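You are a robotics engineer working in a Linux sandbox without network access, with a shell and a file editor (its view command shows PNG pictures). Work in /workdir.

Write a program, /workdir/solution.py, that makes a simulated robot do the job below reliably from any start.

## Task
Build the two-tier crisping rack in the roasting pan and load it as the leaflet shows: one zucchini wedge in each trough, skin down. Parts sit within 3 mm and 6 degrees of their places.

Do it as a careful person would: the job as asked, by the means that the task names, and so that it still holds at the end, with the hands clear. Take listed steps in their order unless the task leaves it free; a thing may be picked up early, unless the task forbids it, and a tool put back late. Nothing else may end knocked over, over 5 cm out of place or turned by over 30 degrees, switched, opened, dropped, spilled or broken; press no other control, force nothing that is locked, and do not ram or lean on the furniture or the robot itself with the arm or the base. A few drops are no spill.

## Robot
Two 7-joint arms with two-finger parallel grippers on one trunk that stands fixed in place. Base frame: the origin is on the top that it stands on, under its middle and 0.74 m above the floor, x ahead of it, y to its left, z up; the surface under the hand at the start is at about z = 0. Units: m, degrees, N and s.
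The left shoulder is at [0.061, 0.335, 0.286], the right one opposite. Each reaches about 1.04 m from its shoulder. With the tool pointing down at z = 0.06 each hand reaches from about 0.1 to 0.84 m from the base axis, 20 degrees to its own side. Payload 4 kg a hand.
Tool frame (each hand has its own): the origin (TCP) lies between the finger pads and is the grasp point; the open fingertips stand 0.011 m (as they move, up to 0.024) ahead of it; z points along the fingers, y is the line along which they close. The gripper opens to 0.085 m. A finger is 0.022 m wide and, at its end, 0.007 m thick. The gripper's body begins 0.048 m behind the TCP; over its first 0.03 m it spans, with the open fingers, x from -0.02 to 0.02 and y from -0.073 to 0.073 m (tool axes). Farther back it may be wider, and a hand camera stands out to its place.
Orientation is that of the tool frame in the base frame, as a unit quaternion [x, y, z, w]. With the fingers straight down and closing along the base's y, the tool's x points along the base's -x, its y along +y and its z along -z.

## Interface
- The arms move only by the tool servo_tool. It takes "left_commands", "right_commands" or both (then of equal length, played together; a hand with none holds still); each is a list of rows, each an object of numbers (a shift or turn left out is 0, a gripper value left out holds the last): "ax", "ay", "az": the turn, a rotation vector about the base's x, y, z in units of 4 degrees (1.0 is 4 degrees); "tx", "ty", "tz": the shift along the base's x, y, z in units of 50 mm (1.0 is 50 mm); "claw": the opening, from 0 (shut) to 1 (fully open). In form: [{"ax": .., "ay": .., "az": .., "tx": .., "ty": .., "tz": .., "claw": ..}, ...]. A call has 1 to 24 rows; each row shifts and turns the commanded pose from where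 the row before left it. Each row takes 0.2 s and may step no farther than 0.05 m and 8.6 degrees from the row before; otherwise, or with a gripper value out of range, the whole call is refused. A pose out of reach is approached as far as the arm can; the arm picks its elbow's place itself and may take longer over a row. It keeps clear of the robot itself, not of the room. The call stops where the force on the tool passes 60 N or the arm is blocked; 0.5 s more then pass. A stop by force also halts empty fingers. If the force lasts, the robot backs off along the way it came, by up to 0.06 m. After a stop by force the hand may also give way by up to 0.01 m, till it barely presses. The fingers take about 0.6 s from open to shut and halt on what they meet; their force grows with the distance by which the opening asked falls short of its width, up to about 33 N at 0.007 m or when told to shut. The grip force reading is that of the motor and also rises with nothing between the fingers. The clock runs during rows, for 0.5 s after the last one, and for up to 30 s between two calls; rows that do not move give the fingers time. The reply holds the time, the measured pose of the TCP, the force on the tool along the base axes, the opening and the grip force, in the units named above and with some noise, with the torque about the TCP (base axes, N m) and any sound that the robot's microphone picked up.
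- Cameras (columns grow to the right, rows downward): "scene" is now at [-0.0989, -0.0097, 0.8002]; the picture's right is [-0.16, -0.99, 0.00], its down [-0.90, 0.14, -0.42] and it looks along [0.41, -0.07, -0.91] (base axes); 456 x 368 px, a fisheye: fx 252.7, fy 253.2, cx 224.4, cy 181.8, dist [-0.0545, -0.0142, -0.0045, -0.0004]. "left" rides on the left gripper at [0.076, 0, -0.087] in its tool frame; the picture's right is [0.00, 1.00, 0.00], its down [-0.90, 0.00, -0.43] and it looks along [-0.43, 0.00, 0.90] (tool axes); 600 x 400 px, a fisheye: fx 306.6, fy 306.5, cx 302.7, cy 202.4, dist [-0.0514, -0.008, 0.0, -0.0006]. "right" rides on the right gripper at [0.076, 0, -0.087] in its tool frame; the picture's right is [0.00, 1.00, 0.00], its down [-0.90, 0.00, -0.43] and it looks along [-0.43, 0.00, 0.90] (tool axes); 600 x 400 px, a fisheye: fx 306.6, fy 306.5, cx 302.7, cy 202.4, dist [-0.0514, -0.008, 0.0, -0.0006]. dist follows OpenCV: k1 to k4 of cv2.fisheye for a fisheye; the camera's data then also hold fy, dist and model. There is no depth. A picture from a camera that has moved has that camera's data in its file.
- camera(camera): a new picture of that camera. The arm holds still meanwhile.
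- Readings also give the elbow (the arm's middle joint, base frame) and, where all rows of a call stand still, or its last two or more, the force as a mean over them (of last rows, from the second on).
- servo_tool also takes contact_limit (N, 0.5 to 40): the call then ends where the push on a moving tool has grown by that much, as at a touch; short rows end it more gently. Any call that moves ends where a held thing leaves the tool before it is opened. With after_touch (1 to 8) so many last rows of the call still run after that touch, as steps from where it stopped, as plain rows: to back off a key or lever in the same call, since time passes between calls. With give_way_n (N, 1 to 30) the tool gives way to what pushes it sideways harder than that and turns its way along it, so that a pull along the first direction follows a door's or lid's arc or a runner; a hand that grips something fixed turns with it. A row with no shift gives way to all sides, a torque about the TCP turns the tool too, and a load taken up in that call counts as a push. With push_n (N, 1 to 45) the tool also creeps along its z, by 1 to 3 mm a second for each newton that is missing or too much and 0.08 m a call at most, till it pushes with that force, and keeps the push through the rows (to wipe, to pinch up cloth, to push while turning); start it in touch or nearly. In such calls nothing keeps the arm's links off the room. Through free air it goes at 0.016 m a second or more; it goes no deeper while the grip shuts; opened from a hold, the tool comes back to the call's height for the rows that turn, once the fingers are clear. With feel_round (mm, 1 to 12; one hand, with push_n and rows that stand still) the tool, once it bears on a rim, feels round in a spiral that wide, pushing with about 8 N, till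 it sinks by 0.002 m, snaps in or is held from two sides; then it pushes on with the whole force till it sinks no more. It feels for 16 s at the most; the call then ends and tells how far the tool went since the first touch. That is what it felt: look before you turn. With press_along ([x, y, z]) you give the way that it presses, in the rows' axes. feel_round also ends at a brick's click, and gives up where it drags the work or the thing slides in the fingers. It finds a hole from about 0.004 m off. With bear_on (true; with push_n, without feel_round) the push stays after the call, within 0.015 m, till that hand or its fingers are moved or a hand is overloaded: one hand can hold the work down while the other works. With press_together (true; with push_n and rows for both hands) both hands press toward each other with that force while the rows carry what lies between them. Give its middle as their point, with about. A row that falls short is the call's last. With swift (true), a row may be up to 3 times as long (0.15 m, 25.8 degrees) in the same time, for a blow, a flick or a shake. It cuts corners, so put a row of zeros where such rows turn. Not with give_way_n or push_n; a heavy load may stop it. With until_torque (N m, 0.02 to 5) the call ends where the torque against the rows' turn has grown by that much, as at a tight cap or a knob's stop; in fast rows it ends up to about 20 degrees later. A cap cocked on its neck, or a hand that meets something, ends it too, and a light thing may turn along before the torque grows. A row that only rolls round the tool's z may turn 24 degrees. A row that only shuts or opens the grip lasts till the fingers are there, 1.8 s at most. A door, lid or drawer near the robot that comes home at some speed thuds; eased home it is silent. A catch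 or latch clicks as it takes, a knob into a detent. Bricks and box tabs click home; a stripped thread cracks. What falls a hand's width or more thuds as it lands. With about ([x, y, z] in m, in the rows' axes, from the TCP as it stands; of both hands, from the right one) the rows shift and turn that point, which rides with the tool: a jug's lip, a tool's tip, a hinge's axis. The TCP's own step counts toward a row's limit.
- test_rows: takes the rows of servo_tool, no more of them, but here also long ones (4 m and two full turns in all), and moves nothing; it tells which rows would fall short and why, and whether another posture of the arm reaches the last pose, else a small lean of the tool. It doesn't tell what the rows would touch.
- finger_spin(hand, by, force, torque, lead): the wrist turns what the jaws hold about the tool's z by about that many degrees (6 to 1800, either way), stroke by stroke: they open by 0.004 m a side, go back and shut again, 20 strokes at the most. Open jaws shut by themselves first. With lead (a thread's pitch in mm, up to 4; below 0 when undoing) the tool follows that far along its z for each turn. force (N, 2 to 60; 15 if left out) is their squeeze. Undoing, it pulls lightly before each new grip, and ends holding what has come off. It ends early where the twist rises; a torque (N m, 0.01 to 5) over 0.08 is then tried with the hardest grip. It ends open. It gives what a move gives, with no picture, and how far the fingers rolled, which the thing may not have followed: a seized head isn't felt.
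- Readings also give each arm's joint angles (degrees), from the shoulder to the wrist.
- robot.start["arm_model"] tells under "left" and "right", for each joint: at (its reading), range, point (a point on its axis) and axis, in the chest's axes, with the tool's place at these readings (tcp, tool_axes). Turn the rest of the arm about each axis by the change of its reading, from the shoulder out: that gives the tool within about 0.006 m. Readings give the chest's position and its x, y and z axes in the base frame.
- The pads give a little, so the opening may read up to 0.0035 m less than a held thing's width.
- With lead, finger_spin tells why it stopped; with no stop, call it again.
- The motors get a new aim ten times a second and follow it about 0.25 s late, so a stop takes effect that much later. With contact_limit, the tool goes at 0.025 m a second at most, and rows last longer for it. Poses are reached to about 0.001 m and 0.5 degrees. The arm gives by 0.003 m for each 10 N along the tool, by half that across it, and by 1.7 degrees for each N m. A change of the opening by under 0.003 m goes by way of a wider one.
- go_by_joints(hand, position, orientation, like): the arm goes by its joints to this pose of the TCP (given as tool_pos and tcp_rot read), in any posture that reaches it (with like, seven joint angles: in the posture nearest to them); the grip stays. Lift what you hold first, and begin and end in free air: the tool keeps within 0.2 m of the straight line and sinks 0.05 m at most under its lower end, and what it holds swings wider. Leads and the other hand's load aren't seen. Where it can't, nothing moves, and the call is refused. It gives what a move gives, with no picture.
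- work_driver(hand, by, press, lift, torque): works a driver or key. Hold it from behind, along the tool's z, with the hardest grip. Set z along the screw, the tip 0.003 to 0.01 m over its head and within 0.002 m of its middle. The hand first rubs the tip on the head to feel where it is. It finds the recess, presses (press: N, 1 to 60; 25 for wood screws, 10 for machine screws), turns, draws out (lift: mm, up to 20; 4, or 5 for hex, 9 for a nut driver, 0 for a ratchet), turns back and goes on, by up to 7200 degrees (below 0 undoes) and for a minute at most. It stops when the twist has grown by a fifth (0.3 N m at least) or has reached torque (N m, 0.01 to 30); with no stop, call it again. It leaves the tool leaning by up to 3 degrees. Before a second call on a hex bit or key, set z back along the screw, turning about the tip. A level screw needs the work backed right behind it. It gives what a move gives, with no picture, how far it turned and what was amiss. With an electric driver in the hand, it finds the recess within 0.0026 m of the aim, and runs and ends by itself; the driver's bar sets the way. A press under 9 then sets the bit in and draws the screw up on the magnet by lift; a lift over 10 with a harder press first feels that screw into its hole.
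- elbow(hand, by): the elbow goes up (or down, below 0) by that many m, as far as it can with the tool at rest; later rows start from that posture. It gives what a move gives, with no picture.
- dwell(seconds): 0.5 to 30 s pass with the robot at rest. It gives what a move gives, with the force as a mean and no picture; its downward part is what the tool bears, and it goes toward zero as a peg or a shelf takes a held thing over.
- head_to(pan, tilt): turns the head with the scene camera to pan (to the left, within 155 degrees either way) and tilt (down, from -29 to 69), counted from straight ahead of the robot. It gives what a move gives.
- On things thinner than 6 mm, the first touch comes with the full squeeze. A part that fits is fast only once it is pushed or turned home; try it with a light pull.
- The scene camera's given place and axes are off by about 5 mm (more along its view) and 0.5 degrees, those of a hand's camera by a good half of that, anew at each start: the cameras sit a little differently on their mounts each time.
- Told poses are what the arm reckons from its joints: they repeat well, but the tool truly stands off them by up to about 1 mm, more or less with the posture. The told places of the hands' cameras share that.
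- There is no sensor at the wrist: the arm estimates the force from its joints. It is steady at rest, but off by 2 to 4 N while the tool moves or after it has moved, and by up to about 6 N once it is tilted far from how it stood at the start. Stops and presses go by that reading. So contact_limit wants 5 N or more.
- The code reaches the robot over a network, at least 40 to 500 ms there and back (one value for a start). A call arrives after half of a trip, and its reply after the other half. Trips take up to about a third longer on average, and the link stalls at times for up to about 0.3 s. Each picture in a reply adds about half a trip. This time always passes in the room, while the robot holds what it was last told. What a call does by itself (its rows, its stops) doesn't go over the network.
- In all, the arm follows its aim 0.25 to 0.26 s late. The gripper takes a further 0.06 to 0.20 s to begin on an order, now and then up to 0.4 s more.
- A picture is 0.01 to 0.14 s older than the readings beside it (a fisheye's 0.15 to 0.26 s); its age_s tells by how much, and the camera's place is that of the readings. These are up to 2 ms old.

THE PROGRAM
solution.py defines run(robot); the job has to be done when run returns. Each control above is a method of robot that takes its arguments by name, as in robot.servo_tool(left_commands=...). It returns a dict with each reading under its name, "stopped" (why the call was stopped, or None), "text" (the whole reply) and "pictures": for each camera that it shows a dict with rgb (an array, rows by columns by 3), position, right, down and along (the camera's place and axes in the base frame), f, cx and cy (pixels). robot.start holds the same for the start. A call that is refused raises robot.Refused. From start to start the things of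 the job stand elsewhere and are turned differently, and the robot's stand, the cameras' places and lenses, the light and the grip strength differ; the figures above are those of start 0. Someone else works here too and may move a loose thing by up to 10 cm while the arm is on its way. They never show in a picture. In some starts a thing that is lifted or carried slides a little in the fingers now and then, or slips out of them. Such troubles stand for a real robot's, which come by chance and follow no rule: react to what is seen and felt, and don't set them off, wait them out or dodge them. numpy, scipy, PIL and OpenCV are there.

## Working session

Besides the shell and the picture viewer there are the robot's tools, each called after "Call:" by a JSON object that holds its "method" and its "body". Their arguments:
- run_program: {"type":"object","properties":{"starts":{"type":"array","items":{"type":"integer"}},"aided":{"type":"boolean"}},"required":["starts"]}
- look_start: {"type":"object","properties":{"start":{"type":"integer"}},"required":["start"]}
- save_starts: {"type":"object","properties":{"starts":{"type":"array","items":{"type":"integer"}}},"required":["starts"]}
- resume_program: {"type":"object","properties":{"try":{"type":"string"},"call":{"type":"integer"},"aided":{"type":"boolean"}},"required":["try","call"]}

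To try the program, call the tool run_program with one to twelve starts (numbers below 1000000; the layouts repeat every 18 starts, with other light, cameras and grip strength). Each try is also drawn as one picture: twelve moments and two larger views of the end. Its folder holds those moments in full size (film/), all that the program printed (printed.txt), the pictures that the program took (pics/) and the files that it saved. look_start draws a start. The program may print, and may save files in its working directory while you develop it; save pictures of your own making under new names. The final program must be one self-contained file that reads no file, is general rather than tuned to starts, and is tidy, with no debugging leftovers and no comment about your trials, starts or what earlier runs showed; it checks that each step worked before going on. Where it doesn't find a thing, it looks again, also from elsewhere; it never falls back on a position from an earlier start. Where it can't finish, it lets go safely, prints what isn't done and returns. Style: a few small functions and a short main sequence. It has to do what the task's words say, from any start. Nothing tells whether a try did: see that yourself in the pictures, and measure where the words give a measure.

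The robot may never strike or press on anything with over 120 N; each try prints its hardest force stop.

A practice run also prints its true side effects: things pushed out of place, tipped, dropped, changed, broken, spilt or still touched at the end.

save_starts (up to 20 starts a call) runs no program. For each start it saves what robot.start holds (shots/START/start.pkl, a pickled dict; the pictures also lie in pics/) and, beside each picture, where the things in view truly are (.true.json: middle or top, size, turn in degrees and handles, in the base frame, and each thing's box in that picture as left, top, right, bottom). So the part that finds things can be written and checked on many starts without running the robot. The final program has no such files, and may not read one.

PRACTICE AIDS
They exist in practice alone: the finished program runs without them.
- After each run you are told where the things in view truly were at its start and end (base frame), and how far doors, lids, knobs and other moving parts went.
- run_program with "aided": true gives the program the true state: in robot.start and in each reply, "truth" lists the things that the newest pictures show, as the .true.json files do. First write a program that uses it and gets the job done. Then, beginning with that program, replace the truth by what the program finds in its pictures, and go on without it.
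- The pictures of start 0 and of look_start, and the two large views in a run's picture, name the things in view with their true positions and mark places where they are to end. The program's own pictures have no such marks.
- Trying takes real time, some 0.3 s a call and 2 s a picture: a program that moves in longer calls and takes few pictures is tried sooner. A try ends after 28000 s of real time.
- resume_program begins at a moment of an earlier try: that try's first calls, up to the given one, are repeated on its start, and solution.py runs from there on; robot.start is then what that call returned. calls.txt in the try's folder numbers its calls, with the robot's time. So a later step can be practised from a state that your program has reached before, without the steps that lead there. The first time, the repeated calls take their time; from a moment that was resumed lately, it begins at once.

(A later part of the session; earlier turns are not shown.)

View /workdir/v/a.png

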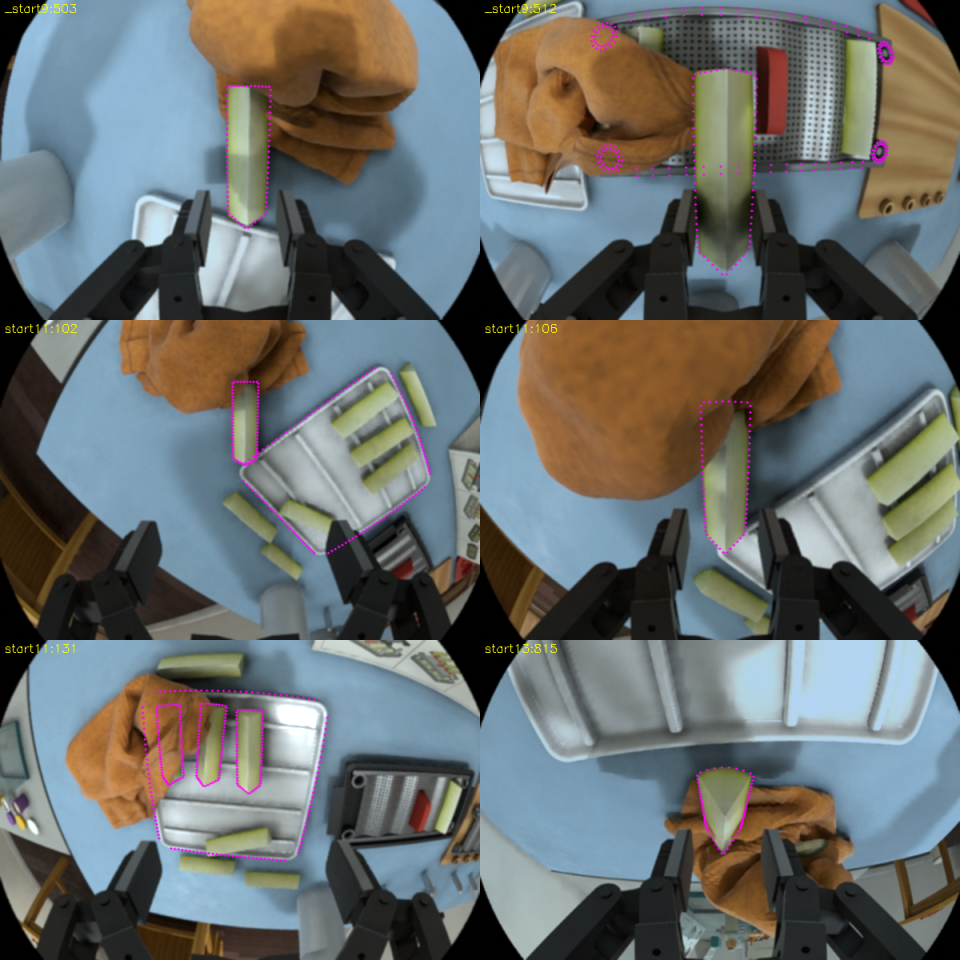

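```bash
cd /workdir && wc -l src/*.py && cat src/a_geom.py src/b_view.py src/c_models.py
```

```text
  191 src/a_geom.py
  140 src/b_view.py
  140 src/c_models.py
   66 src/d_find.py
  132 src/e_scene.py
  119 src/f_arm.py
  223 src/g_plan.py
  178 src/h_cell.py
  281 src/i_job.py
 1470 total
"""Builds the two-tier crisping rack in the roasting pan and loads it with zucchini wedges."""
from collections import Counter, namedtuple
from copy import copy
from functools import lru_cache, partial
from itertools import islice, permutations, product

import cv2
import numpy as np
from scipy.spatial.distance import cdist
from scipy.spatial.transform import Rotation

# ---------------------------------------------------------------- poses (4 x 4, m, degrees)

X, Y, Z = np.eye(3)
SIGNS = (-1, 1)


def turn(vector):
    return cv2.Rodrigues(np.asarray(vector, float))[0]


def rot(axis, degrees):
    return turn(axis * np.radians(degrees))


def pose(R=np.eye(3), p=(0, 0, 0)):
    T = np.eye(4)
    T[:3, :3], T[:3, 3] = R, p
    return T


def shift(x=0, y=0, z=0):
    return pose(p=(x, y, z))


def upright(p, yaw):
    return pose(rot(Z, yaw), p)


def apply(T, points):
    return np.asarray(points, float) @ T[:3, :3].T + T[:3, 3]


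def inv(T):
    return np.linalg.inv(T)


def yaw_of(T):
    return np.degrees(np.arctan2(T[1, 0], T[0, 0]))


def tilt_of(T):
    """The angle between a frame's z axis and the vertical line."""
    return np.degrees(np.arccos(min(abs(T[2, 2]), 1)))


def rotation_between(A, B):
    return np.degrees(Rotation.from_matrix(B[:3, :3] @ A[:3, :3].T).as_rotvec())


def angle_between(A, B):
    return np.degrees(np.arccos(np.clip(((A[:3, :3] * B[:3, :3]).sum() - 1) / 2, -1, 1)))


def between(A, B, share):
    return pose(turn(np.radians(rotation_between(A, B)) * share) @ A[:3, :3], A[:3, 3] + (B - A)[:3, 3] * share)


def at_height(T, z):
    return shift(z=z - T[2, 3]) @ T


def apart(A, B):
    return np.linalg.norm(A[:2, 3] - B[:2, 3])


def unit(v):
    return v / (np.linalg.norm(v, axis=-1, keepdims=True) + 1e-12)


def chain(a, b, radius, count):
    """Balls (x, y, z, radius) in a row from a to b."""
    return np.c_[np.linspace(a, b, count), np.full(count, radius)]


def moved(T, balls):
    return np.c_[apply(T, balls[:, :3]), balls[:, 3]]


def lowest(balls):
    return (balls[:, 2] - balls[:, 3]).min()


def clearance(balls, others, rise=0.0):
    """The least gap between two sets of balls while the first is raised by up to rise."""
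    others = others[((others[:, :2] > balls[:, :2].min(0) - 0.12) & (others[:, :2] < balls[:, :2].max(0) + 0.12)).all(1)]
    above = np.maximum(abs(balls[:, 2, None] + rise / 2 - others[:, 2]) - rise / 2, 0)
    gaps = np.sqrt(cdist(balls[:, :2], others[:, :2], "sqeuclidean") + above ** 2) - balls[:, 3, None] - others[:, 3]
    return gaps.min(initial=0.1)


# ---------------------------------------------------------------- the robot's body

SIDE = {"left": 1, "right": -1}
UPPER_ARM, FOREARM, WRIST_TO_TCP = 0.4208, 0.3143, 0.3095
FULL_OPENING = 0.085
HAND_CAMERA = np.array([0.076, 0, -0.087])
MAST = np.r_[chain((0, 0, 0), (0, 0, 0.11), 0.047, 6), chain((0, 0, 0.14), (-0.1, 0, 0.8), 0.04, 20)]


def shoulder(hand):
    return np.array([0.06, 0.33 * SIDE[hand], 0.286])


def arm_base(hand):
    return np.r_[chain(shoulder(hand) * [1, 1, 0], shoulder(hand), 0.05, 12), [(*shoulder(hand), 0.07)]]


def solve_arm(hand, tool):
    """Swing, lift, bend and three wrist angles of the elbow-up posture."""
    d = tool[:3, 3] - WRIST_TO_TCP * tool[:3, 2] - shoulder(hand)
    bend = np.arccos(np.clip((d @ d - UPPER_ARM ** 2 - FOREARM ** 2) / (2 * UPPER_ARM * FOREARM), -1, 1))
    lift = np.arctan2(np.hypot(*d[:2]), d[2]) - np.arctan2(FOREARM * np.sin(bend), UPPER_ARM + FOREARM * np.cos(bend))
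    swing = np.arctan2(d[1], d[0])
    M = (turn(Z * swing) @ turn(Y * (lift + bend))).T @ tool[:3, :3] * [-1, -1, 1]
    wrist = np.arctan2(M[1, 2], M[0, 2]), np.arccos(np.clip(M[2, 2], -1, 1)), np.arctan2(M[2, 1], -M[2, 0])
    return np.degrees([swing, lift, bend, *wrist])


def arm_at(hand, q):
    """The tool's pose and balls along both links for these angles."""
    upper = rot(Z, q[0]) @ rot(Y, q[1])
    fore = upper @ rot(Y, q[2])
    R = fore @ rot(Z, q[3]) @ rot(Y, q[4]) @ rot(Z, q[5] + 180)
    elbow = shoulder(hand) + UPPER_ARM * upper[:, 2]
    wrist = elbow + FOREARM * fore[:, 2]
    links = np.r_[chain(shoulder(hand), elbow, 0.058, 9)[1:], chain(elbow, wrist, 0.05, 8)]
    return pose(R, wrist + WRIST_TO_TCP * R[:, 2]), links


def joint_margin(q):
    return np.minimum(q - (-120, -45, 14, -110, 12, -162), (120, 105, 143, 110, 112, 162) - q).min()


def pointing_down(p, yaw, lean=0):
    """A tool pose; at yaw 0 the camera is on the far side, and a lean above 0 lowers it."""
    return pose(rot(Z, yaw) @ rot(Y, lean) @ np.diag([1.0, -1, -1]), p)


def fingertip(opening):
    """How far the fingertips stand ahead of the TCP."""
    return np.sqrt(0.0575 ** 2 - (opening / 2 - 0.0057) ** 2) - 0.033


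@lru_cache
def finger_balls(opening):
    y, z = opening / 2, fingertip(opening)
    return np.vstack([chain((-0.0075, s * (y + 0.0035), z - 0.0035), (0.0075, s * (y + 0.0035), z - 0.0035), 0.0035, 4)
                      for s in SIGNS] +
                     [chain((x, s * (y + 0.0065), z - 0.0125), (x, s * (y + 0.0065), z - 0.035), 0.0068, 4)
                      for s in SIGNS for x in (-0.0055, 0.0055)])


@lru_cache
def hand_balls(opening):
    """The linkage, the gripper's body, the camera and the wrist, in the tool frame."""
    y, z = opening / 2, fingertip(opening)
    balls = [chain((0, 0, -0.085), (0, 0, -0.28), 0.044, 8), chain((-0.04, 0, -0.085), (-0.04, 0, -0.11), 0.02, 2),
             chain((0.04, 0, -0.112), (0.08, 0, -0.098), 0.02, 3), chain((0.055, -0.035, -0.16), (0.055, 0.035, -0.16), 0.022, 4)]
    for s, x in product(SIGNS, (-0.009, 0.009)):
        balls += [chain((x, s * (y + 0.025), z - 0.051), (x, s * 0.062, z - 0.095), 0.008, 6),
                  chain((x * 1.3, s * (y + 0.008), z - 0.044), (x * 1.3, s * 0.0132, -0.077), 0.008, 6)]
    return np.vstack(balls)




def body_balls(hand, tool, opening=FULL_OPENING):
    return np.r_[moved(tool, hand_balls(opening)), arm_at(hand, solve_arm(hand, tool))[1]]


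def overhead(hand, T, z):
    """The pose at this height, moved aside as far as the arm's reach and the other arm's column need."""
    column = chain(shoulder(hand) * [1, -1, 0], shoulder(hand) * [1, -1, 2.5], 0.06, 24)
    for x in np.arange(0, 0.15, 0.01):
        raised = shift(x) @ at_height(T, z)
        d = apply(raised, -WRIST_TO_TCP * Z) - shoulder(hand)
        raised = shift(*unit(d[:2]) * min(np.sqrt(0.725 ** 2 - d[2] ** 2) - np.hypot(*d[:2]), 0)) @ raised
        if clearance(body_balls(hand, raised), column) > 0.02:
            break
    return raised
# ---------------------------------------------------------------- pictures and model fitting

CLOTH_RED, WEDGE_GREEN, MAT_BLUE = 16, 20, 10


def camera_pose(picture):
    axes = np.array([picture[k] for k in ("right", "down", "along")]).T
    return pose(Rotation.from_matrix(axes).as_matrix(), picture["position"])


class View:
    """One fisheye picture with its camera's pose, its colour channels and a mask of the usable pixels."""

    def __init__(self, picture, camera, gain=1.0):
        self.camera = camera
        self.focal, self.centre = np.array([picture["f"], picture["fy"]]), np.array([picture["cx"], picture["cy"]])
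        self.lens = np.r_[np.array(picture["dist"])[::-1], 1]
        self.colour = cv2.GaussianBlur(np.float32(picture["rgb"] * gain), (0, 0), 0.7)
        r, g, b = cv2.split(self.colour)
        self.grey = (r + g + b) / 3
        self.green = 2 * g - r - b
        self.red = 100 * (r - g) / (r + g + 10)
        self.cold = b - r
        self.blue = 100 * (b - r) / (b + r + 10)
        self.tint = np.minimum(abs(self.blue), 25)
        height, width = g.shape
        self.clear = np.zeros(g.shape, np.float32)
        cv2.circle(self.clear, (width // 2, height // 2), int(0.49 * width), 1, -1)
        self.clear[:3] = self.clear[-3:] = 0

    def hide(self, balls):
        local = apply(inv(self.camera), balls[:, :3])
        distance = np.linalg.norm(local, axis=1)
        ahead = (local[:, 2] > 0.2 * distance) & (distance > 2 * balls[:, 3])
        for (u, v), radius in zip(self.project(balls[ahead, :3]), self.focal[0] * (balls[:, 3] / distance)[ahead]):
            cv2.circle(self.clear, (int(u), int(v)), int(radius) + 5, 0, -1)

    def without(self, things):
        """The same view with these things masked."""
        view = copy(self)
        view.clear = self.clear.copy()
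        for thing in things:
            balls = thing.balls()
            outline = self.project(balls[:, None, :3] + balls[:, None, 3:] * np.r_[np.eye(3), -np.eye(3)])
            cv2.fillConvexPoly(view.clear, cv2.convexHull(np.int32(outline.reshape(-1, 2))), 0)
        return view

    def without_cloth(self):
        view = copy(self)
        view.clear = self.clear * (cv2.erode(self.red, np.ones((7, 7), np.uint8)) < CLOTH_RED)
        return view

    def project(self, points):
        local = (points - self.camera[:3, 3]) @ self.camera[:3, :3]
        off = np.hypot(local[..., 0], local[..., 1]) + 1e-12
        angle = np.minimum(np.arctan2(off, local[..., 2]), 1.4)
        return local[..., :2] * (angle * np.polyval(self.lens, angle ** 2) / off)[..., None] * self.focal + self.centre


def sample(image, uv):
    return cv2.remap(image, uv.astype(np.float32), None, cv2.INTER_LINEAR)


def coverage(views, points, channel, least):
    """For each point, the share of the views that show this much of a colour there."""
    pixels = [view.project(points)[None] for view in views]
    seen = np.vstack([sample(view.clear, uv) > 0.99 for view, uv in zip(views, pixels)])
    shown = np.vstack([sample(getattr(view, channel), uv) > least for view, uv in zip(views, pixels)])
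    return (seen & shown).sum(0) / np.maximum(seen.sum(0), 1)


def line(a, b, outward, count):
    """Edge points as rows of place, tangent and outward direction."""
    a, b = np.array(a, float), np.array(b, float)
    places = a + np.outer((np.arange(count) + 0.5) / count, b - a)
    return np.c_[places, np.tile(np.r_[unit(b - a), outward], (count, 1))]


def ring(centre, radius, count, start=0, end=360):
    a = np.radians(start + (end - start) * (np.arange(count) + 0.5) / count)
    outward = np.c_[np.cos(a), np.sin(a), 0 * a]
    return np.c_[centre + radius * outward, np.cross(Z, outward), outward]


def find_edges(view, model, T, reach):
    """Looks across each model edge, reach pixels either way, for the picture's edge."""
    edges = model.edges(apply(inv(T), view.camera[:3, 3]))
    uv = view.project(apply(T, edges[:, :3]))
    seen = sample(view.clear, uv[None])[0] > 0.99
    if seen.sum() < 4:
        return None
    edges, uv = edges[seen], uv[seen]
    along, outward = (view.project(apply(T, edges[:, :3] + 1e-4 * edges[:, k:k + 3])) - uv for k in (3, 6))
    along = unit(along)
    normal = along[:, ::-1] * [1, -1]
    normal *= np.where((normal * outward).sum(1) < 0, -1, 1)[:, None]
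    steps = np.arange(-reach - 1, reach + 1.1, 0.5)
    grid = uv[:, None] + steps[:, None] * normal[:, None]
    profile = sum(sample(getattr(view, model.channel), grid + k * along[:, None]) for k in (-1.2, 0, 1.2)) / 3
    slope = profile[:, 2:] - profile[:, :-2]
    strength = np.linalg.norm(slope, axis=2) if slope.ndim == 3 else model.sign * slope
    before, here, after = strength[:, :-2], strength[:, 1:-1], strength[:, 2:]
    merit = np.sqrt(np.maximum(here, 0)) * (here >= before) * (here > after) * np.exp(-0.5 * (steps[2:-2] / reach) ** 2)
    best = np.arange(len(uv)), merit.argmax(1)
    offset = steps[2:-2][best[1]] + 0.25 * (before - after)[best] / np.minimum((before - 2 * here + after)[best], -1e-6)
    weight = np.clip(here[best] / model.contrast - 0.5, 0, 1) * (merit[best] > 0)
    return edges[:, :3], normal, np.where(weight > 0, offset, 0), weight


def nudge(step):
    return pose(turn(step[3:]), step[:3])


def fit(views, model, T, freedom, reaches=(12, 8, 5, 3, 2, 2)):
    """Refines a pose by the edges in these views; returns it with the share of edges that agree.

    freedom: how far the first guess may be off, along (m) and about (degrees) the model's own axes."""
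    scale = np.r_[freedom[:3], np.radians(freedom[3:])]
    total, share = np.zeros(6), 0.0
    for reach in reaches:
        rows = []
        for view in views:
            found = find_edges(view, model, T, reach)
            if found is not None:
                points, normal, offset, weight = found
                across = [(view.project(apply(T @ nudge(step), points)) * normal).sum(1) for step in 1e-5 * np.eye(7, 6)]
                rows.append(np.c_[(np.array(across[:6]) - across[6]).T * scale / 1e-5, offset, weight])
        if sum(map(len, rows)) < 12:
            return T, 0.0
        J, offset, weight = np.split(np.vstack(rows), (6, 7), axis=1)
        step = np.zeros((6, 1))
        for width in (1, 0.5, 0.3, 0.25):
            w = 0.5 * weight / (1 + ((offset - J @ step) / (width * reach)) ** 2) ** 2
            step = np.linalg.solve(J.T @ (w * J) + np.eye(6), J.T @ (w * offset) - total[:, None])
        total += step[:, 0]
        T = T @ nudge(step[:, 0] * scale)
        share = float(np.mean(weight * (abs(offset - J @ step) < 1)))
    return T, share


# ---------------------------------------------------------------- the things, each in its own frame

Model = namedtuple("Model", "edges channel sign contrast blur name freedom balls", defaults=[0.001, None, None, None])

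PAN_FLOOR = 0.004
TRAY_HEIGHT = 0.016
HANDLE_TOP = 0.048
SOCKETS = [(x, y) for x in (-0.048, 0.048) for y in (-0.12, 0.12)]
TROUGHS = (-0.036, 0.036, -0.087, 0.087)
TROUGH_FLOOR, TROUGH_DEPTH = 0.0075, 0.0055
POST_BODY, POST_LENGTH, POST_RADIUS = 0.046, 0.074, 0.0095
WEDGE_LENGTH, WEDGE_RADIUS, WEDGE_HALF_ANGLE = 0.0995, 0.029, 32.2
LEAFLET_TOP = np.array([0.125, 0, 0.265])


def pad_edges(eye):
    """The outline of the open finger pads, in the tool's axes and counted from the hand camera."""
    edges = []
    for s in SIGNS:
        edges += [line((-0.0109, s * 0.0427, -0.018), (-0.0109, s * 0.0427, 0.007), -s * Y, 16),
                  line((-0.007, s * 0.0427, 0.0112), (0.007, s * 0.0427, 0.0112), -s * Y, 10),
                  line((0.0087, s * 0.0437, 0.0112), (0.0087, s * 0.0482, 0.0112), Z, 6),
                  line((0.0109, s * 0.0492, 0.003), (0.0109, s * 0.0492, 0.007), s * Y, 4)]
    return np.vstack(edges) - np.r_[HAND_CAMERA, np.zeros(6)]


def pan_edges(eye):
    """The rim's outline where it hides the wall; the origin is under the pan's middle, y runs along it."""
    edges = []
    for s in SIGNS:
        edges += [line((s * 0.0755, -0.13, 0.023), (s * 0.0755, 0.13, 0.023), s * X, 30),
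                  line((-0.036, s * 0.158, 0.023), (0.036, s * 0.158, 0.023), s * Y, 10)]
        edges += [line((k * 0.046, s * 0.144, 0.023), (k * 0.064, s * 0.144, 0.023), s * Y, 4) for k in SIGNS]
    edges = np.vstack(edges)
    return edges[((eye - edges[:, :3]) * edges[:, 6:]).sum(1) < 0.15 * eye[2]]


def tray_edges(eye):
    """The bright tops of sockets and rails; the origin is under the tray's middle, y runs along it."""
    edges = [ring((x, y, TRAY_HEIGHT), radius, 16) for x, y in SOCKETS for radius in (-0.008, 0.011)]
    for s, (x, outward) in product(SIGNS, ((0.057, -X), (0.063, X))):
        edges.append(line((s * x, -0.105, TRAY_HEIGHT), (s * x, 0.105, TRAY_HEIGHT), s * outward, 16))
    return np.vstack(edges)


def handle_edges(eye):
    """The outline of a tray's red handle, in the tray's frame."""
    edges = []
    for s in SIGNS:
        z = HANDLE_TOP if s * eye[1] < 0.006 else 0.014
        edges.append(line((-0.02, s * 0.006, z), (0.02, s * 0.006, z), s * Y, 12))
        x, z = (0.026, 0.0445) if s * eye[0] < 0.04 else (0.031, 0.014)
        edges.append(line((s * x, -0.005, z), (s * x, 0.005, z), s * X, 6))
    return np.vstack(edges)


def post_edges(eye):
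    """What shows of a post's outline and shoulders; the origin is its middle, z runs along it."""
    facing, bearing = np.sign(eye[2]) or 1, np.degrees(np.arctan2(eye[1], eye[0]))
    shoulder, tip = facing * Z * POST_BODY / 2, facing * Z * POST_LENGTH / 2
    edges = [ring(shoulder, POST_RADIUS, 24), ring(tip, 0.0035, 8), ring(-shoulder, POST_RADIUS, 6, bearing - 70, bearing + 70)]
    for s, (radius, start, end, count) in product(SIGNS, ((POST_RADIUS, -0.02, 0.02, 12), (0.0055, 0.025, 0.033, 3),
                                                           (0.0055, -0.033, -0.025, 3))):
        if np.hypot(*eye[:2]) > 0.2 * abs(eye[2]):
            side = rot(Z, bearing + s * np.degrees(np.arccos(radius / np.hypot(*eye[:2])))) @ X
            edges.append(line(radius * side + start * Z, radius * side + end * Z, side, count))
    edges = np.vstack(edges)
    rays = edges[:, None, :3] + unit(eye - edges[:, :3])[:, None] * np.arange(0.001, 0.07, 0.002)[:, None]
    radius = np.select([abs(rays[..., 2]) < POST_BODY / 2, abs(rays[..., 2]) < POST_LENGTH / 2], [POST_RADIUS, 0.0055])
    return edges[(np.hypot(rays[..., 0], rays[..., 1]) > radius - 0.0003).all(1)]


def shine_edges(eye):
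    """The grey stripe that a lying post mirrors upward."""
    return np.vstack([line((0, s * 0.007, -0.023), (0, s * 0.007, 0.023), s * Y, 14) for s in SIGNS] +
                     [line((0, s * 0.004, k * 0.025), (0, s * 0.003, k * 0.036), s * Y, 4) for s in SIGNS for k in SIGNS] +
                     [line((0, -0.003, k * 0.037), (0, 0.003, k * 0.037), k * Z, 3) for k in SIGNS])


def wedge_edges(eye, half_angle=WEDGE_HALF_ANGLE):
    """A wedge's outline; the origin is under its middle when the skin is down, x runs along it."""
    a = np.radians(np.linspace(-half_angle, half_angle, 5))
    corners = np.r_[WEDGE_RADIUS * np.c_[0 * a, np.sin(a), 1 - np.cos(a)], [WEDGE_RADIUS * Z]]
    following, half = np.roll(corners, -1, axis=0), X * WEDGE_LENGTH / 2
    normals = unit(np.cross(following - corners, X))
    facing = ((eye - corners) * normals).sum(1) > 0
    edges = []
    for k, (corner, after) in enumerate(zip(corners, following)):
        if facing[k] != facing[k - 1]:
            edges.append(line(corner - half, corner + half, unit(normals[k] + normals[k - 1]), 24))
        for s in SIGNS:
            if facing[k] != (s * eye[0] > half[0]):
                edges.append(line(corner + s * half, after + s * half, unit(normals[k] + s * X), 2 if k < 4 else 6))
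    return np.vstack(edges)


def platter_edges(eye):
    """The outline of the platter that the wedges are served on; its ribs run along y."""
    return np.vstack([line((s * 0.128, -0.1, 0.014), (s * 0.128, 0.1, 0.014), s * X, 30) for s in SIGNS] +
                     [line((-0.112, s * 0.116, 0.014), (0.112, s * 0.116, 0.014), s * Y, 30) for s in SIGNS])


def leaflet_edges(eye):
    """The foot of the standing leaflet; the origin is its middle, and the leaflet leans toward x."""
    return np.vstack([line(-0.205 * Y, 0.205 * Y, -unit(LEAFLET_TOP), 40)] +
                     [line(s * 0.21 * Y, s * 0.21 * Y + LEAFLET_TOP / 3, s * Y, 10) for s in SIGNS])


def frame_balls(x, y, top, radius):
    """Balls round a rectangle's edge, inside these half sizes."""
    corners = np.array([(1, 1), (-1, 1), (-1, -1), (1, -1), (1, 1)]) * (x - radius, y - radius)
    return np.vstack([chain((*a, top - radius), (*b, top - radius), radius, int(np.hypot(*(b - a)) / radius / 1.4))
                      for a, b in zip(corners, corners[1:])])


PADS = Model(pad_edges, "grey", 1, 3)
HANDLE = Model(handle_edges, "red", -1, 3, 0.0015)
CAP = Model(lambda eye: ring(Z * POST_BODY / 2, POST_RADIUS, 24), "tint", 1, 2, 0.0015)
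SHINE = Model(shine_edges, "tint", 1, 2, 0.0015)
PAN = Model(pan_edges, "cold", 1, 2, 0.003, "roasting pan", (0.004, 0.004, 0.0005, 0.05, 0.05, 2),
            np.vstack([frame_balls(0.0755, 0.144, 0.024, 0.004)] +
                      [chain((-0.036, s * 0.152, 0.018), (0.036, s * 0.152, 0.018), 0.006, 9) for s in SIGNS]))
TRAY = Model(tray_edges, "grey", -1, 3, 0.001, "tray", (0.003, 0.003, 0.002, 0.5, 0.5, 2),
             np.r_[frame_balls(0.064, 0.131, TRAY_HEIGHT, 0.004), chain((-0.023, 0, 0.042), (0.023, 0, 0.042), 0.006, 7)])
POST = Model(post_edges, "colour", 0, 3, 0.001, "post", (0.003, 0.003, 0.002, 2, 2, 0.01),
             np.r_[chain(-0.016 * Z, 0.016 * Z, POST_RADIUS, 5), chain(-0.0315 * Z, 0.0315 * Z, 0.0055, 2)])
HELD_POST = POST._replace(edges=lambda eye: np.r_[post_edges(eye), ring(np.sign(eye[2]) * Z * POST_LENGTH / 2, 0.0035, 16)],
                          contrast=6)
WEDGE = Model(wedge_edges, "green", -1, 5, 0.0025, "wedge", (0.005, 0.004, 0.005, 6, 8, 5),
              np.vstack([chain((-0.04, 0, 0.01), (0.04, 0, 0.01), 0.01, 9)] +
                        [chain((-0.047, y, z), (0.047, y, z), 0.003, 16) for y, z in ((-0.012, 0.005), (0.012, 0.005), (0, 0.025))]))
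HELD_WEDGE = WEDGE._replace(edges=partial(wedge_edges, half_angle=31.3))  # between the fingers it looks narrower
PLATTER = Model(platter_edges, "tint", 1, 2, 0.003, "platter", (0.004, 0.004, 0.0005, 0.05, 0.05, 2),
                np.vstack([frame_balls(0.128, 0.116, 0.015, 0.003)] +
                          [chain((x, -0.11, 0.011), (x, 0.11, 0.011), 0.002, 56) for x in (-0.09, -0.03, 0.03, 0.09)]))
LEAFLET = Model(leaflet_edges, "tint", 1, 2, 0.003, "leaflet", (0.005, 0.02, 0.0005, 0.05, 0.05, 2),
                np.vstack([chain((0.012, y, 0), LEAFLET_TOP + (0.012, y, -0.006), 0.012, 18) for y in np.linspace(-0.2, 0.2, 22)]))


CLOTH = Model(None, "red", -1, 3, name="cloth", balls=np.zeros((0, 4)))
```

```bash
cd /workdir && cat src/d_find.py src/e_scene.py
```

```text
# ---------------------------------------------------------------- finding things

MAT_COLOUR = np.array([115, 145, 165])


def calibrate(pictures, mount):
    """A hand camera's true mount, from its own finger pads, and its colour gain, from the mat."""
    views = [View(picture, mount) for picture in pictures]
    colours, blue = (np.concatenate([getattr(v, k)[(v.clear > 0) & (v.grey > 50)] for v in views]) for k in ("colour", "blue"))
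    gain = MAT_COLOUR / np.median(colours[blue > np.percentile(blue, 92) - 5], axis=0)
    view = View({**pictures[0], "rgb": np.max([picture["rgb"] for picture in pictures], axis=0)}, mount, gain)
    grey, view.grey = view.grey, np.minimum(view.grey, 90)
    pads, _ = fit([view], PADS, pose(p=HAND_CAMERA), [0.004] * 3 + [0.3] * 3, (20, 14, 10, 6, 4))
    view.grey = grey
    pads, share = fit([view], PADS, pads, [0.004] * 3 + [0.2] * 3, (3, 2, 2))
    return pose(p=HAND_CAMERA) @ inv(pads) @ mount, gain, share


def plane(area, z, cell):
    """A grid of points at one height over an area (lowest and highest x, y)."""
    xs, ys = (np.arange(low, high, cell) for low, high in np.transpose(area))
    return np.stack(np.broadcast_arrays(xs[:, None], ys[None], float(z)), -1)


def direction(x, y, sign):
    """An edge's direction as a complex number; without a sign, opposite directions count alike."""
    return (x + 1j * y) ** (1 if sign else 2)


def edge_map(views, model, points, cell):
    """The edge directions that the views agree on at these points."""
    total, count = np.zeros(points.shape[:2], np.complex64), np.full(points.shape[:2], 0.5, np.float32)
    for view in views:
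        uv, ray = view.project(points), view.camera[:3, 3] - points
        weight = np.clip(4 * ray[..., 2] / np.linalg.norm(ray, axis=2) - 2.2, 0, 1) * (sample(view.clear, uv) > 0.99)
        image = cv2.GaussianBlur(sample(getattr(view, model.channel), uv), (0, 0), model.blur / cell)
        slope = direction(*np.gradient(np.atleast_3d(image), axis=(0, 1)), model.sign).sum(2)
        total, count = total + weight * slope / (abs(slope) + direction(model.contrast, 0, model.sign).real), count + weight
    return (model.sign or 1) * total / count


def search(views, model, area, poses, count):
    """The best few matches for the model's outline from above, anywhere in the area, in one of these poses."""
    cell, maps, scores = 1.5 * model.blur, {}, []
    for T in poses:
        edges = model.edges(apply(inv(T), (0, 0, 10)))
        places, outward = apply(T, edges[:, :3]), unit(edges[:, 6:] @ T[:2, :3].T)
        z = round(np.median(places[:, 2]), 3)
        points = plane(area, z, cell)
        if z not in maps:
            maps[z] = edge_map(views, model, points, cell)
        cells = np.int32(np.round(places[:, :2] / cell))
        middle = abs(cells).max()
        kernel = np.zeros((2 * middle + 1,) * 2, complex)
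        np.add.at(kernel, tuple((cells + middle).T), direction(*outward.T, model.sign) / len(cells))
        scores.append(sum(cv2.filter2D(np.float32(part(maps[z])), -1, part(kernel).copy(), borderType=cv2.BORDER_CONSTANT)
                          for part in (np.real, np.imag)))
    best, which = np.max(scores, axis=0), np.argmax(scores, axis=0)
    found = []
    for _ in range(count):
        i, j = np.unravel_index(best.argmax(), best.shape)
        found.append((shift(*points[i, j, :2]) @ poses[which[i, j]], float(best[i, j])))
        cv2.circle(best, (int(j), int(i)), int(0.018 / cell), -1, -1)
    return found


class Thing:
    """A thing on the mat; with a base (another thing or an arm) it moves along with that."""

    def __init__(self, model, T, share=0.0):
        self.model, self.local, self.share, self.base = model, T, share, None
        self.stuck = False  # a wedge whose end along x is caught in cloth

    @property
    def pose(self):
        return self.base.pose @ self.local if self.base else self.local

    def put(self, T, base):
        self.base, self.local = base, inv(base.pose) @ T if base else T

    def balls(self):
        return moved(self.pose, self.model.balls)

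    def overlaps(self, others):
        return any(clearance(self.balls(), other.balls()) < -0.005 for other in others)


def refine(views, model, T, freedom):
    """Fits to all views and a part then closely to the last; where that agrees poorly, also from poses round T."""
    def attempt(start):
        return fit(views if model is PAN else views[-1:], model, fit(views, model, start, freedom)[0], (0.0005,) * 3 + (0.1,) * 3, (2, 2))

    best = attempt(T)
    if best[1] < 0.7:
        loose = np.diag(np.r_[freedom[:3], np.radians(freedom[3:])])[np.array(freedom) > [0.001] * 3 + [1] * 3]
        other = max((attempt(T @ nudge(k * axis)) for axis in loose for k in (-2, 2, -4.5, 4.5)), key=lambda found: found[1])
        if other[1] > best[1] + 0.15:
            return other
    return best


def find_slide(views, T):
    """The pose of a held post, which may have slid down through the fingers."""
    fits = [fit(views, HELD_POST, shift(z=-drop) @ T, (0.0004, 0.0004, 0.001, 0.3, 0.3, 0.01), (3, 2))
            for drop in np.arange(0, 0.021, 0.002)]
    best = max(fits, key=lambda found: found[1])
    return best if best[1] > fits[0][1] + 0.12 else fits[0]


def chance(views, T):
    """The share of a post's edges that agree just beside this pose, as they do on any busy ground."""
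    return np.mean([fit(views, POST, shift(x, y) @ T, [1e-5] * 6, (2,))[1] for x, y in product((-0.005, 0.005), repeat=2)])


def nearest(views, T, count=7):
    return sorted(views, key=lambda view: apart(view.camera, T))[:count]


def merit(views, part):
    """How well the outline, the colour and the surroundings speak for a found part."""
    near = nearest(views, part.pose)
    green = coverage(near[:5], part.balls()[:9, :3], "green", WEDGE_GREEN).mean()
    if part.model is POST:
        mat = coverage(near[:5], ring(part.pose[:3, 3] * [1, 1, 0], 0.03, 16)[:, :3], "blue", MAT_BLUE).mean()
        return part.share - chance(near, part.pose) + 0.1 * mat - 0.2 * green
    if part.model is WEDGE:
        return part.share * (green > 0.4) - 0.15 * (tilt_of(part.pose) > 35)
    return part.share


def in_cloth(views, T):
    """Whether cloth shows on both sides of the end along x of a wedge in this pose."""
    sides = [apply(T, [(x, s * 0.022, 0.005) for x in (0.015, 0.025, 0.035)]) for s in SIGNS]
    return all(coverage(nearest(views, T, 5), side, "red", CLOTH_RED).mean() > 0.6 for side in sides)


def find(views, model, area, poses, count, marker=None):
    """Likely things of one model; a marker is a part of it that is easier to search for."""
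    found = []
    for T, _ in search(views, marker or model, area, poses, count):
        near = nearest(views, T)
        if marker is HANDLE:
            T, _ = fit(near, HANDLE, T, (0.003, 0.003, 0.004, 0.05, 0.05, 3), (5, 3, 2))
        for reaches in ((9, 6, 4), (5, 3, 2, 2)):
            T, share = fit(near, model, T, model.freedom, reaches)
        found.append(Thing(model, T, share))
    return found


def resting(heights, step, span=180, tipped=np.eye(4)):
    return [upright(Z * z, yaw) @ tipped for z in heights for yaw in range(-span // 2, span // 2, step)]


def find_parts(views, model, area):
    """Likely trays, posts or wedges, in every way that they can lie."""
    if model is TRAY:
        return [tray for z in (0.008, 0.035, 0.066) for tray in find(views, TRAY, area, resting([z], 5), 6, HANDLE)]
    if model is POST:
        return (find(views, POST, area, [shift(z=0.037)], 14, CAP) + find(views, POST, area, [shift(z=0.049)], 10, CAP) +
                find(views, POST, area, resting((0.0095, 0.022, 0.042), 8, tipped=pose(rot(Y, 90))), 20, SHINE))
    views = [view.without_cloth() for view in views]
    on_side = pose(rot(X, 90 + WEDGE_HALF_ANGLE)) @ shift(z=-WEDGE_RADIUS)
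    return (find(views, WEDGE, area, resting((0.002, 0.016, 0.076), 10), 22) +
            find(views, WEDGE, area, resting((0.002, 0.016, 0.076), 10, 360, shift(y=-0.0145) @ on_side), 16))


def patches(views, area, channel, least):
    """Grid points where most views from above show this much of a colour, each with its distance from the patch's edge."""
    points = plane(area, 0.005, 0.004)
    votes = np.zeros(points.shape[:2])
    for view in views:
        uv = view.project(points)
        usable = (sample(view.clear, uv) > 0.99) & (unit(view.camera[:3, 3] - points)[..., 2] > 0.75)
        votes += usable * np.where(sample(getattr(view, channel), uv) > least, 1, -2)
    mask = np.pad(cv2.morphologyEx(np.uint8(votes > 0), cv2.MORPH_OPEN, np.ones((6, 6), np.uint8)), 1)
    points[..., 2] = 0.004 * cv2.distanceTransform(mask, cv2.DIST_L2, 3)[1:-1, 1:-1]
    return points[::2, ::2][points[::2, ::2, 2] > 0]


def find_cloth(views, area):
    """Heaps of cloth and other reddish clutter, taken to rise from their edges."""
    x, y, inside = patches(views, area, "red", CLOTH_RED).T
    balls = np.c_[x, y, np.minimum(1.1 * inside - 0.008, 0.105), np.full(len(x), 0.005)]
    return Thing(CLOTH._replace(balls=balls), np.eye(4))


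def find_mat(picture):
    """The y of the mat's right and left edge, from the head camera's picture of the strip round the robot."""
    view = View(picture, camera_pose(picture))
    points = plane([(-0.06, -1.2), (0.06, 1.2)], 0, 0.004)
    uv = view.project(points)
    blue = sample(cv2.GaussianBlur(view.blue, (0, 0), 1), uv)
    seen = (sample(view.clear, uv) > 0.99) & (sample(view.colour, uv)[..., 2] > 40)
    mat = cv2.morphologyEx(np.uint8(seen & (blue > np.percentile(blue[seen], 80) - 7)), cv2.MORPH_OPEN, np.ones((7, 7)))
    ys = points[0, mat.any(0), 1]
    return ys.min(), ys.max()
```

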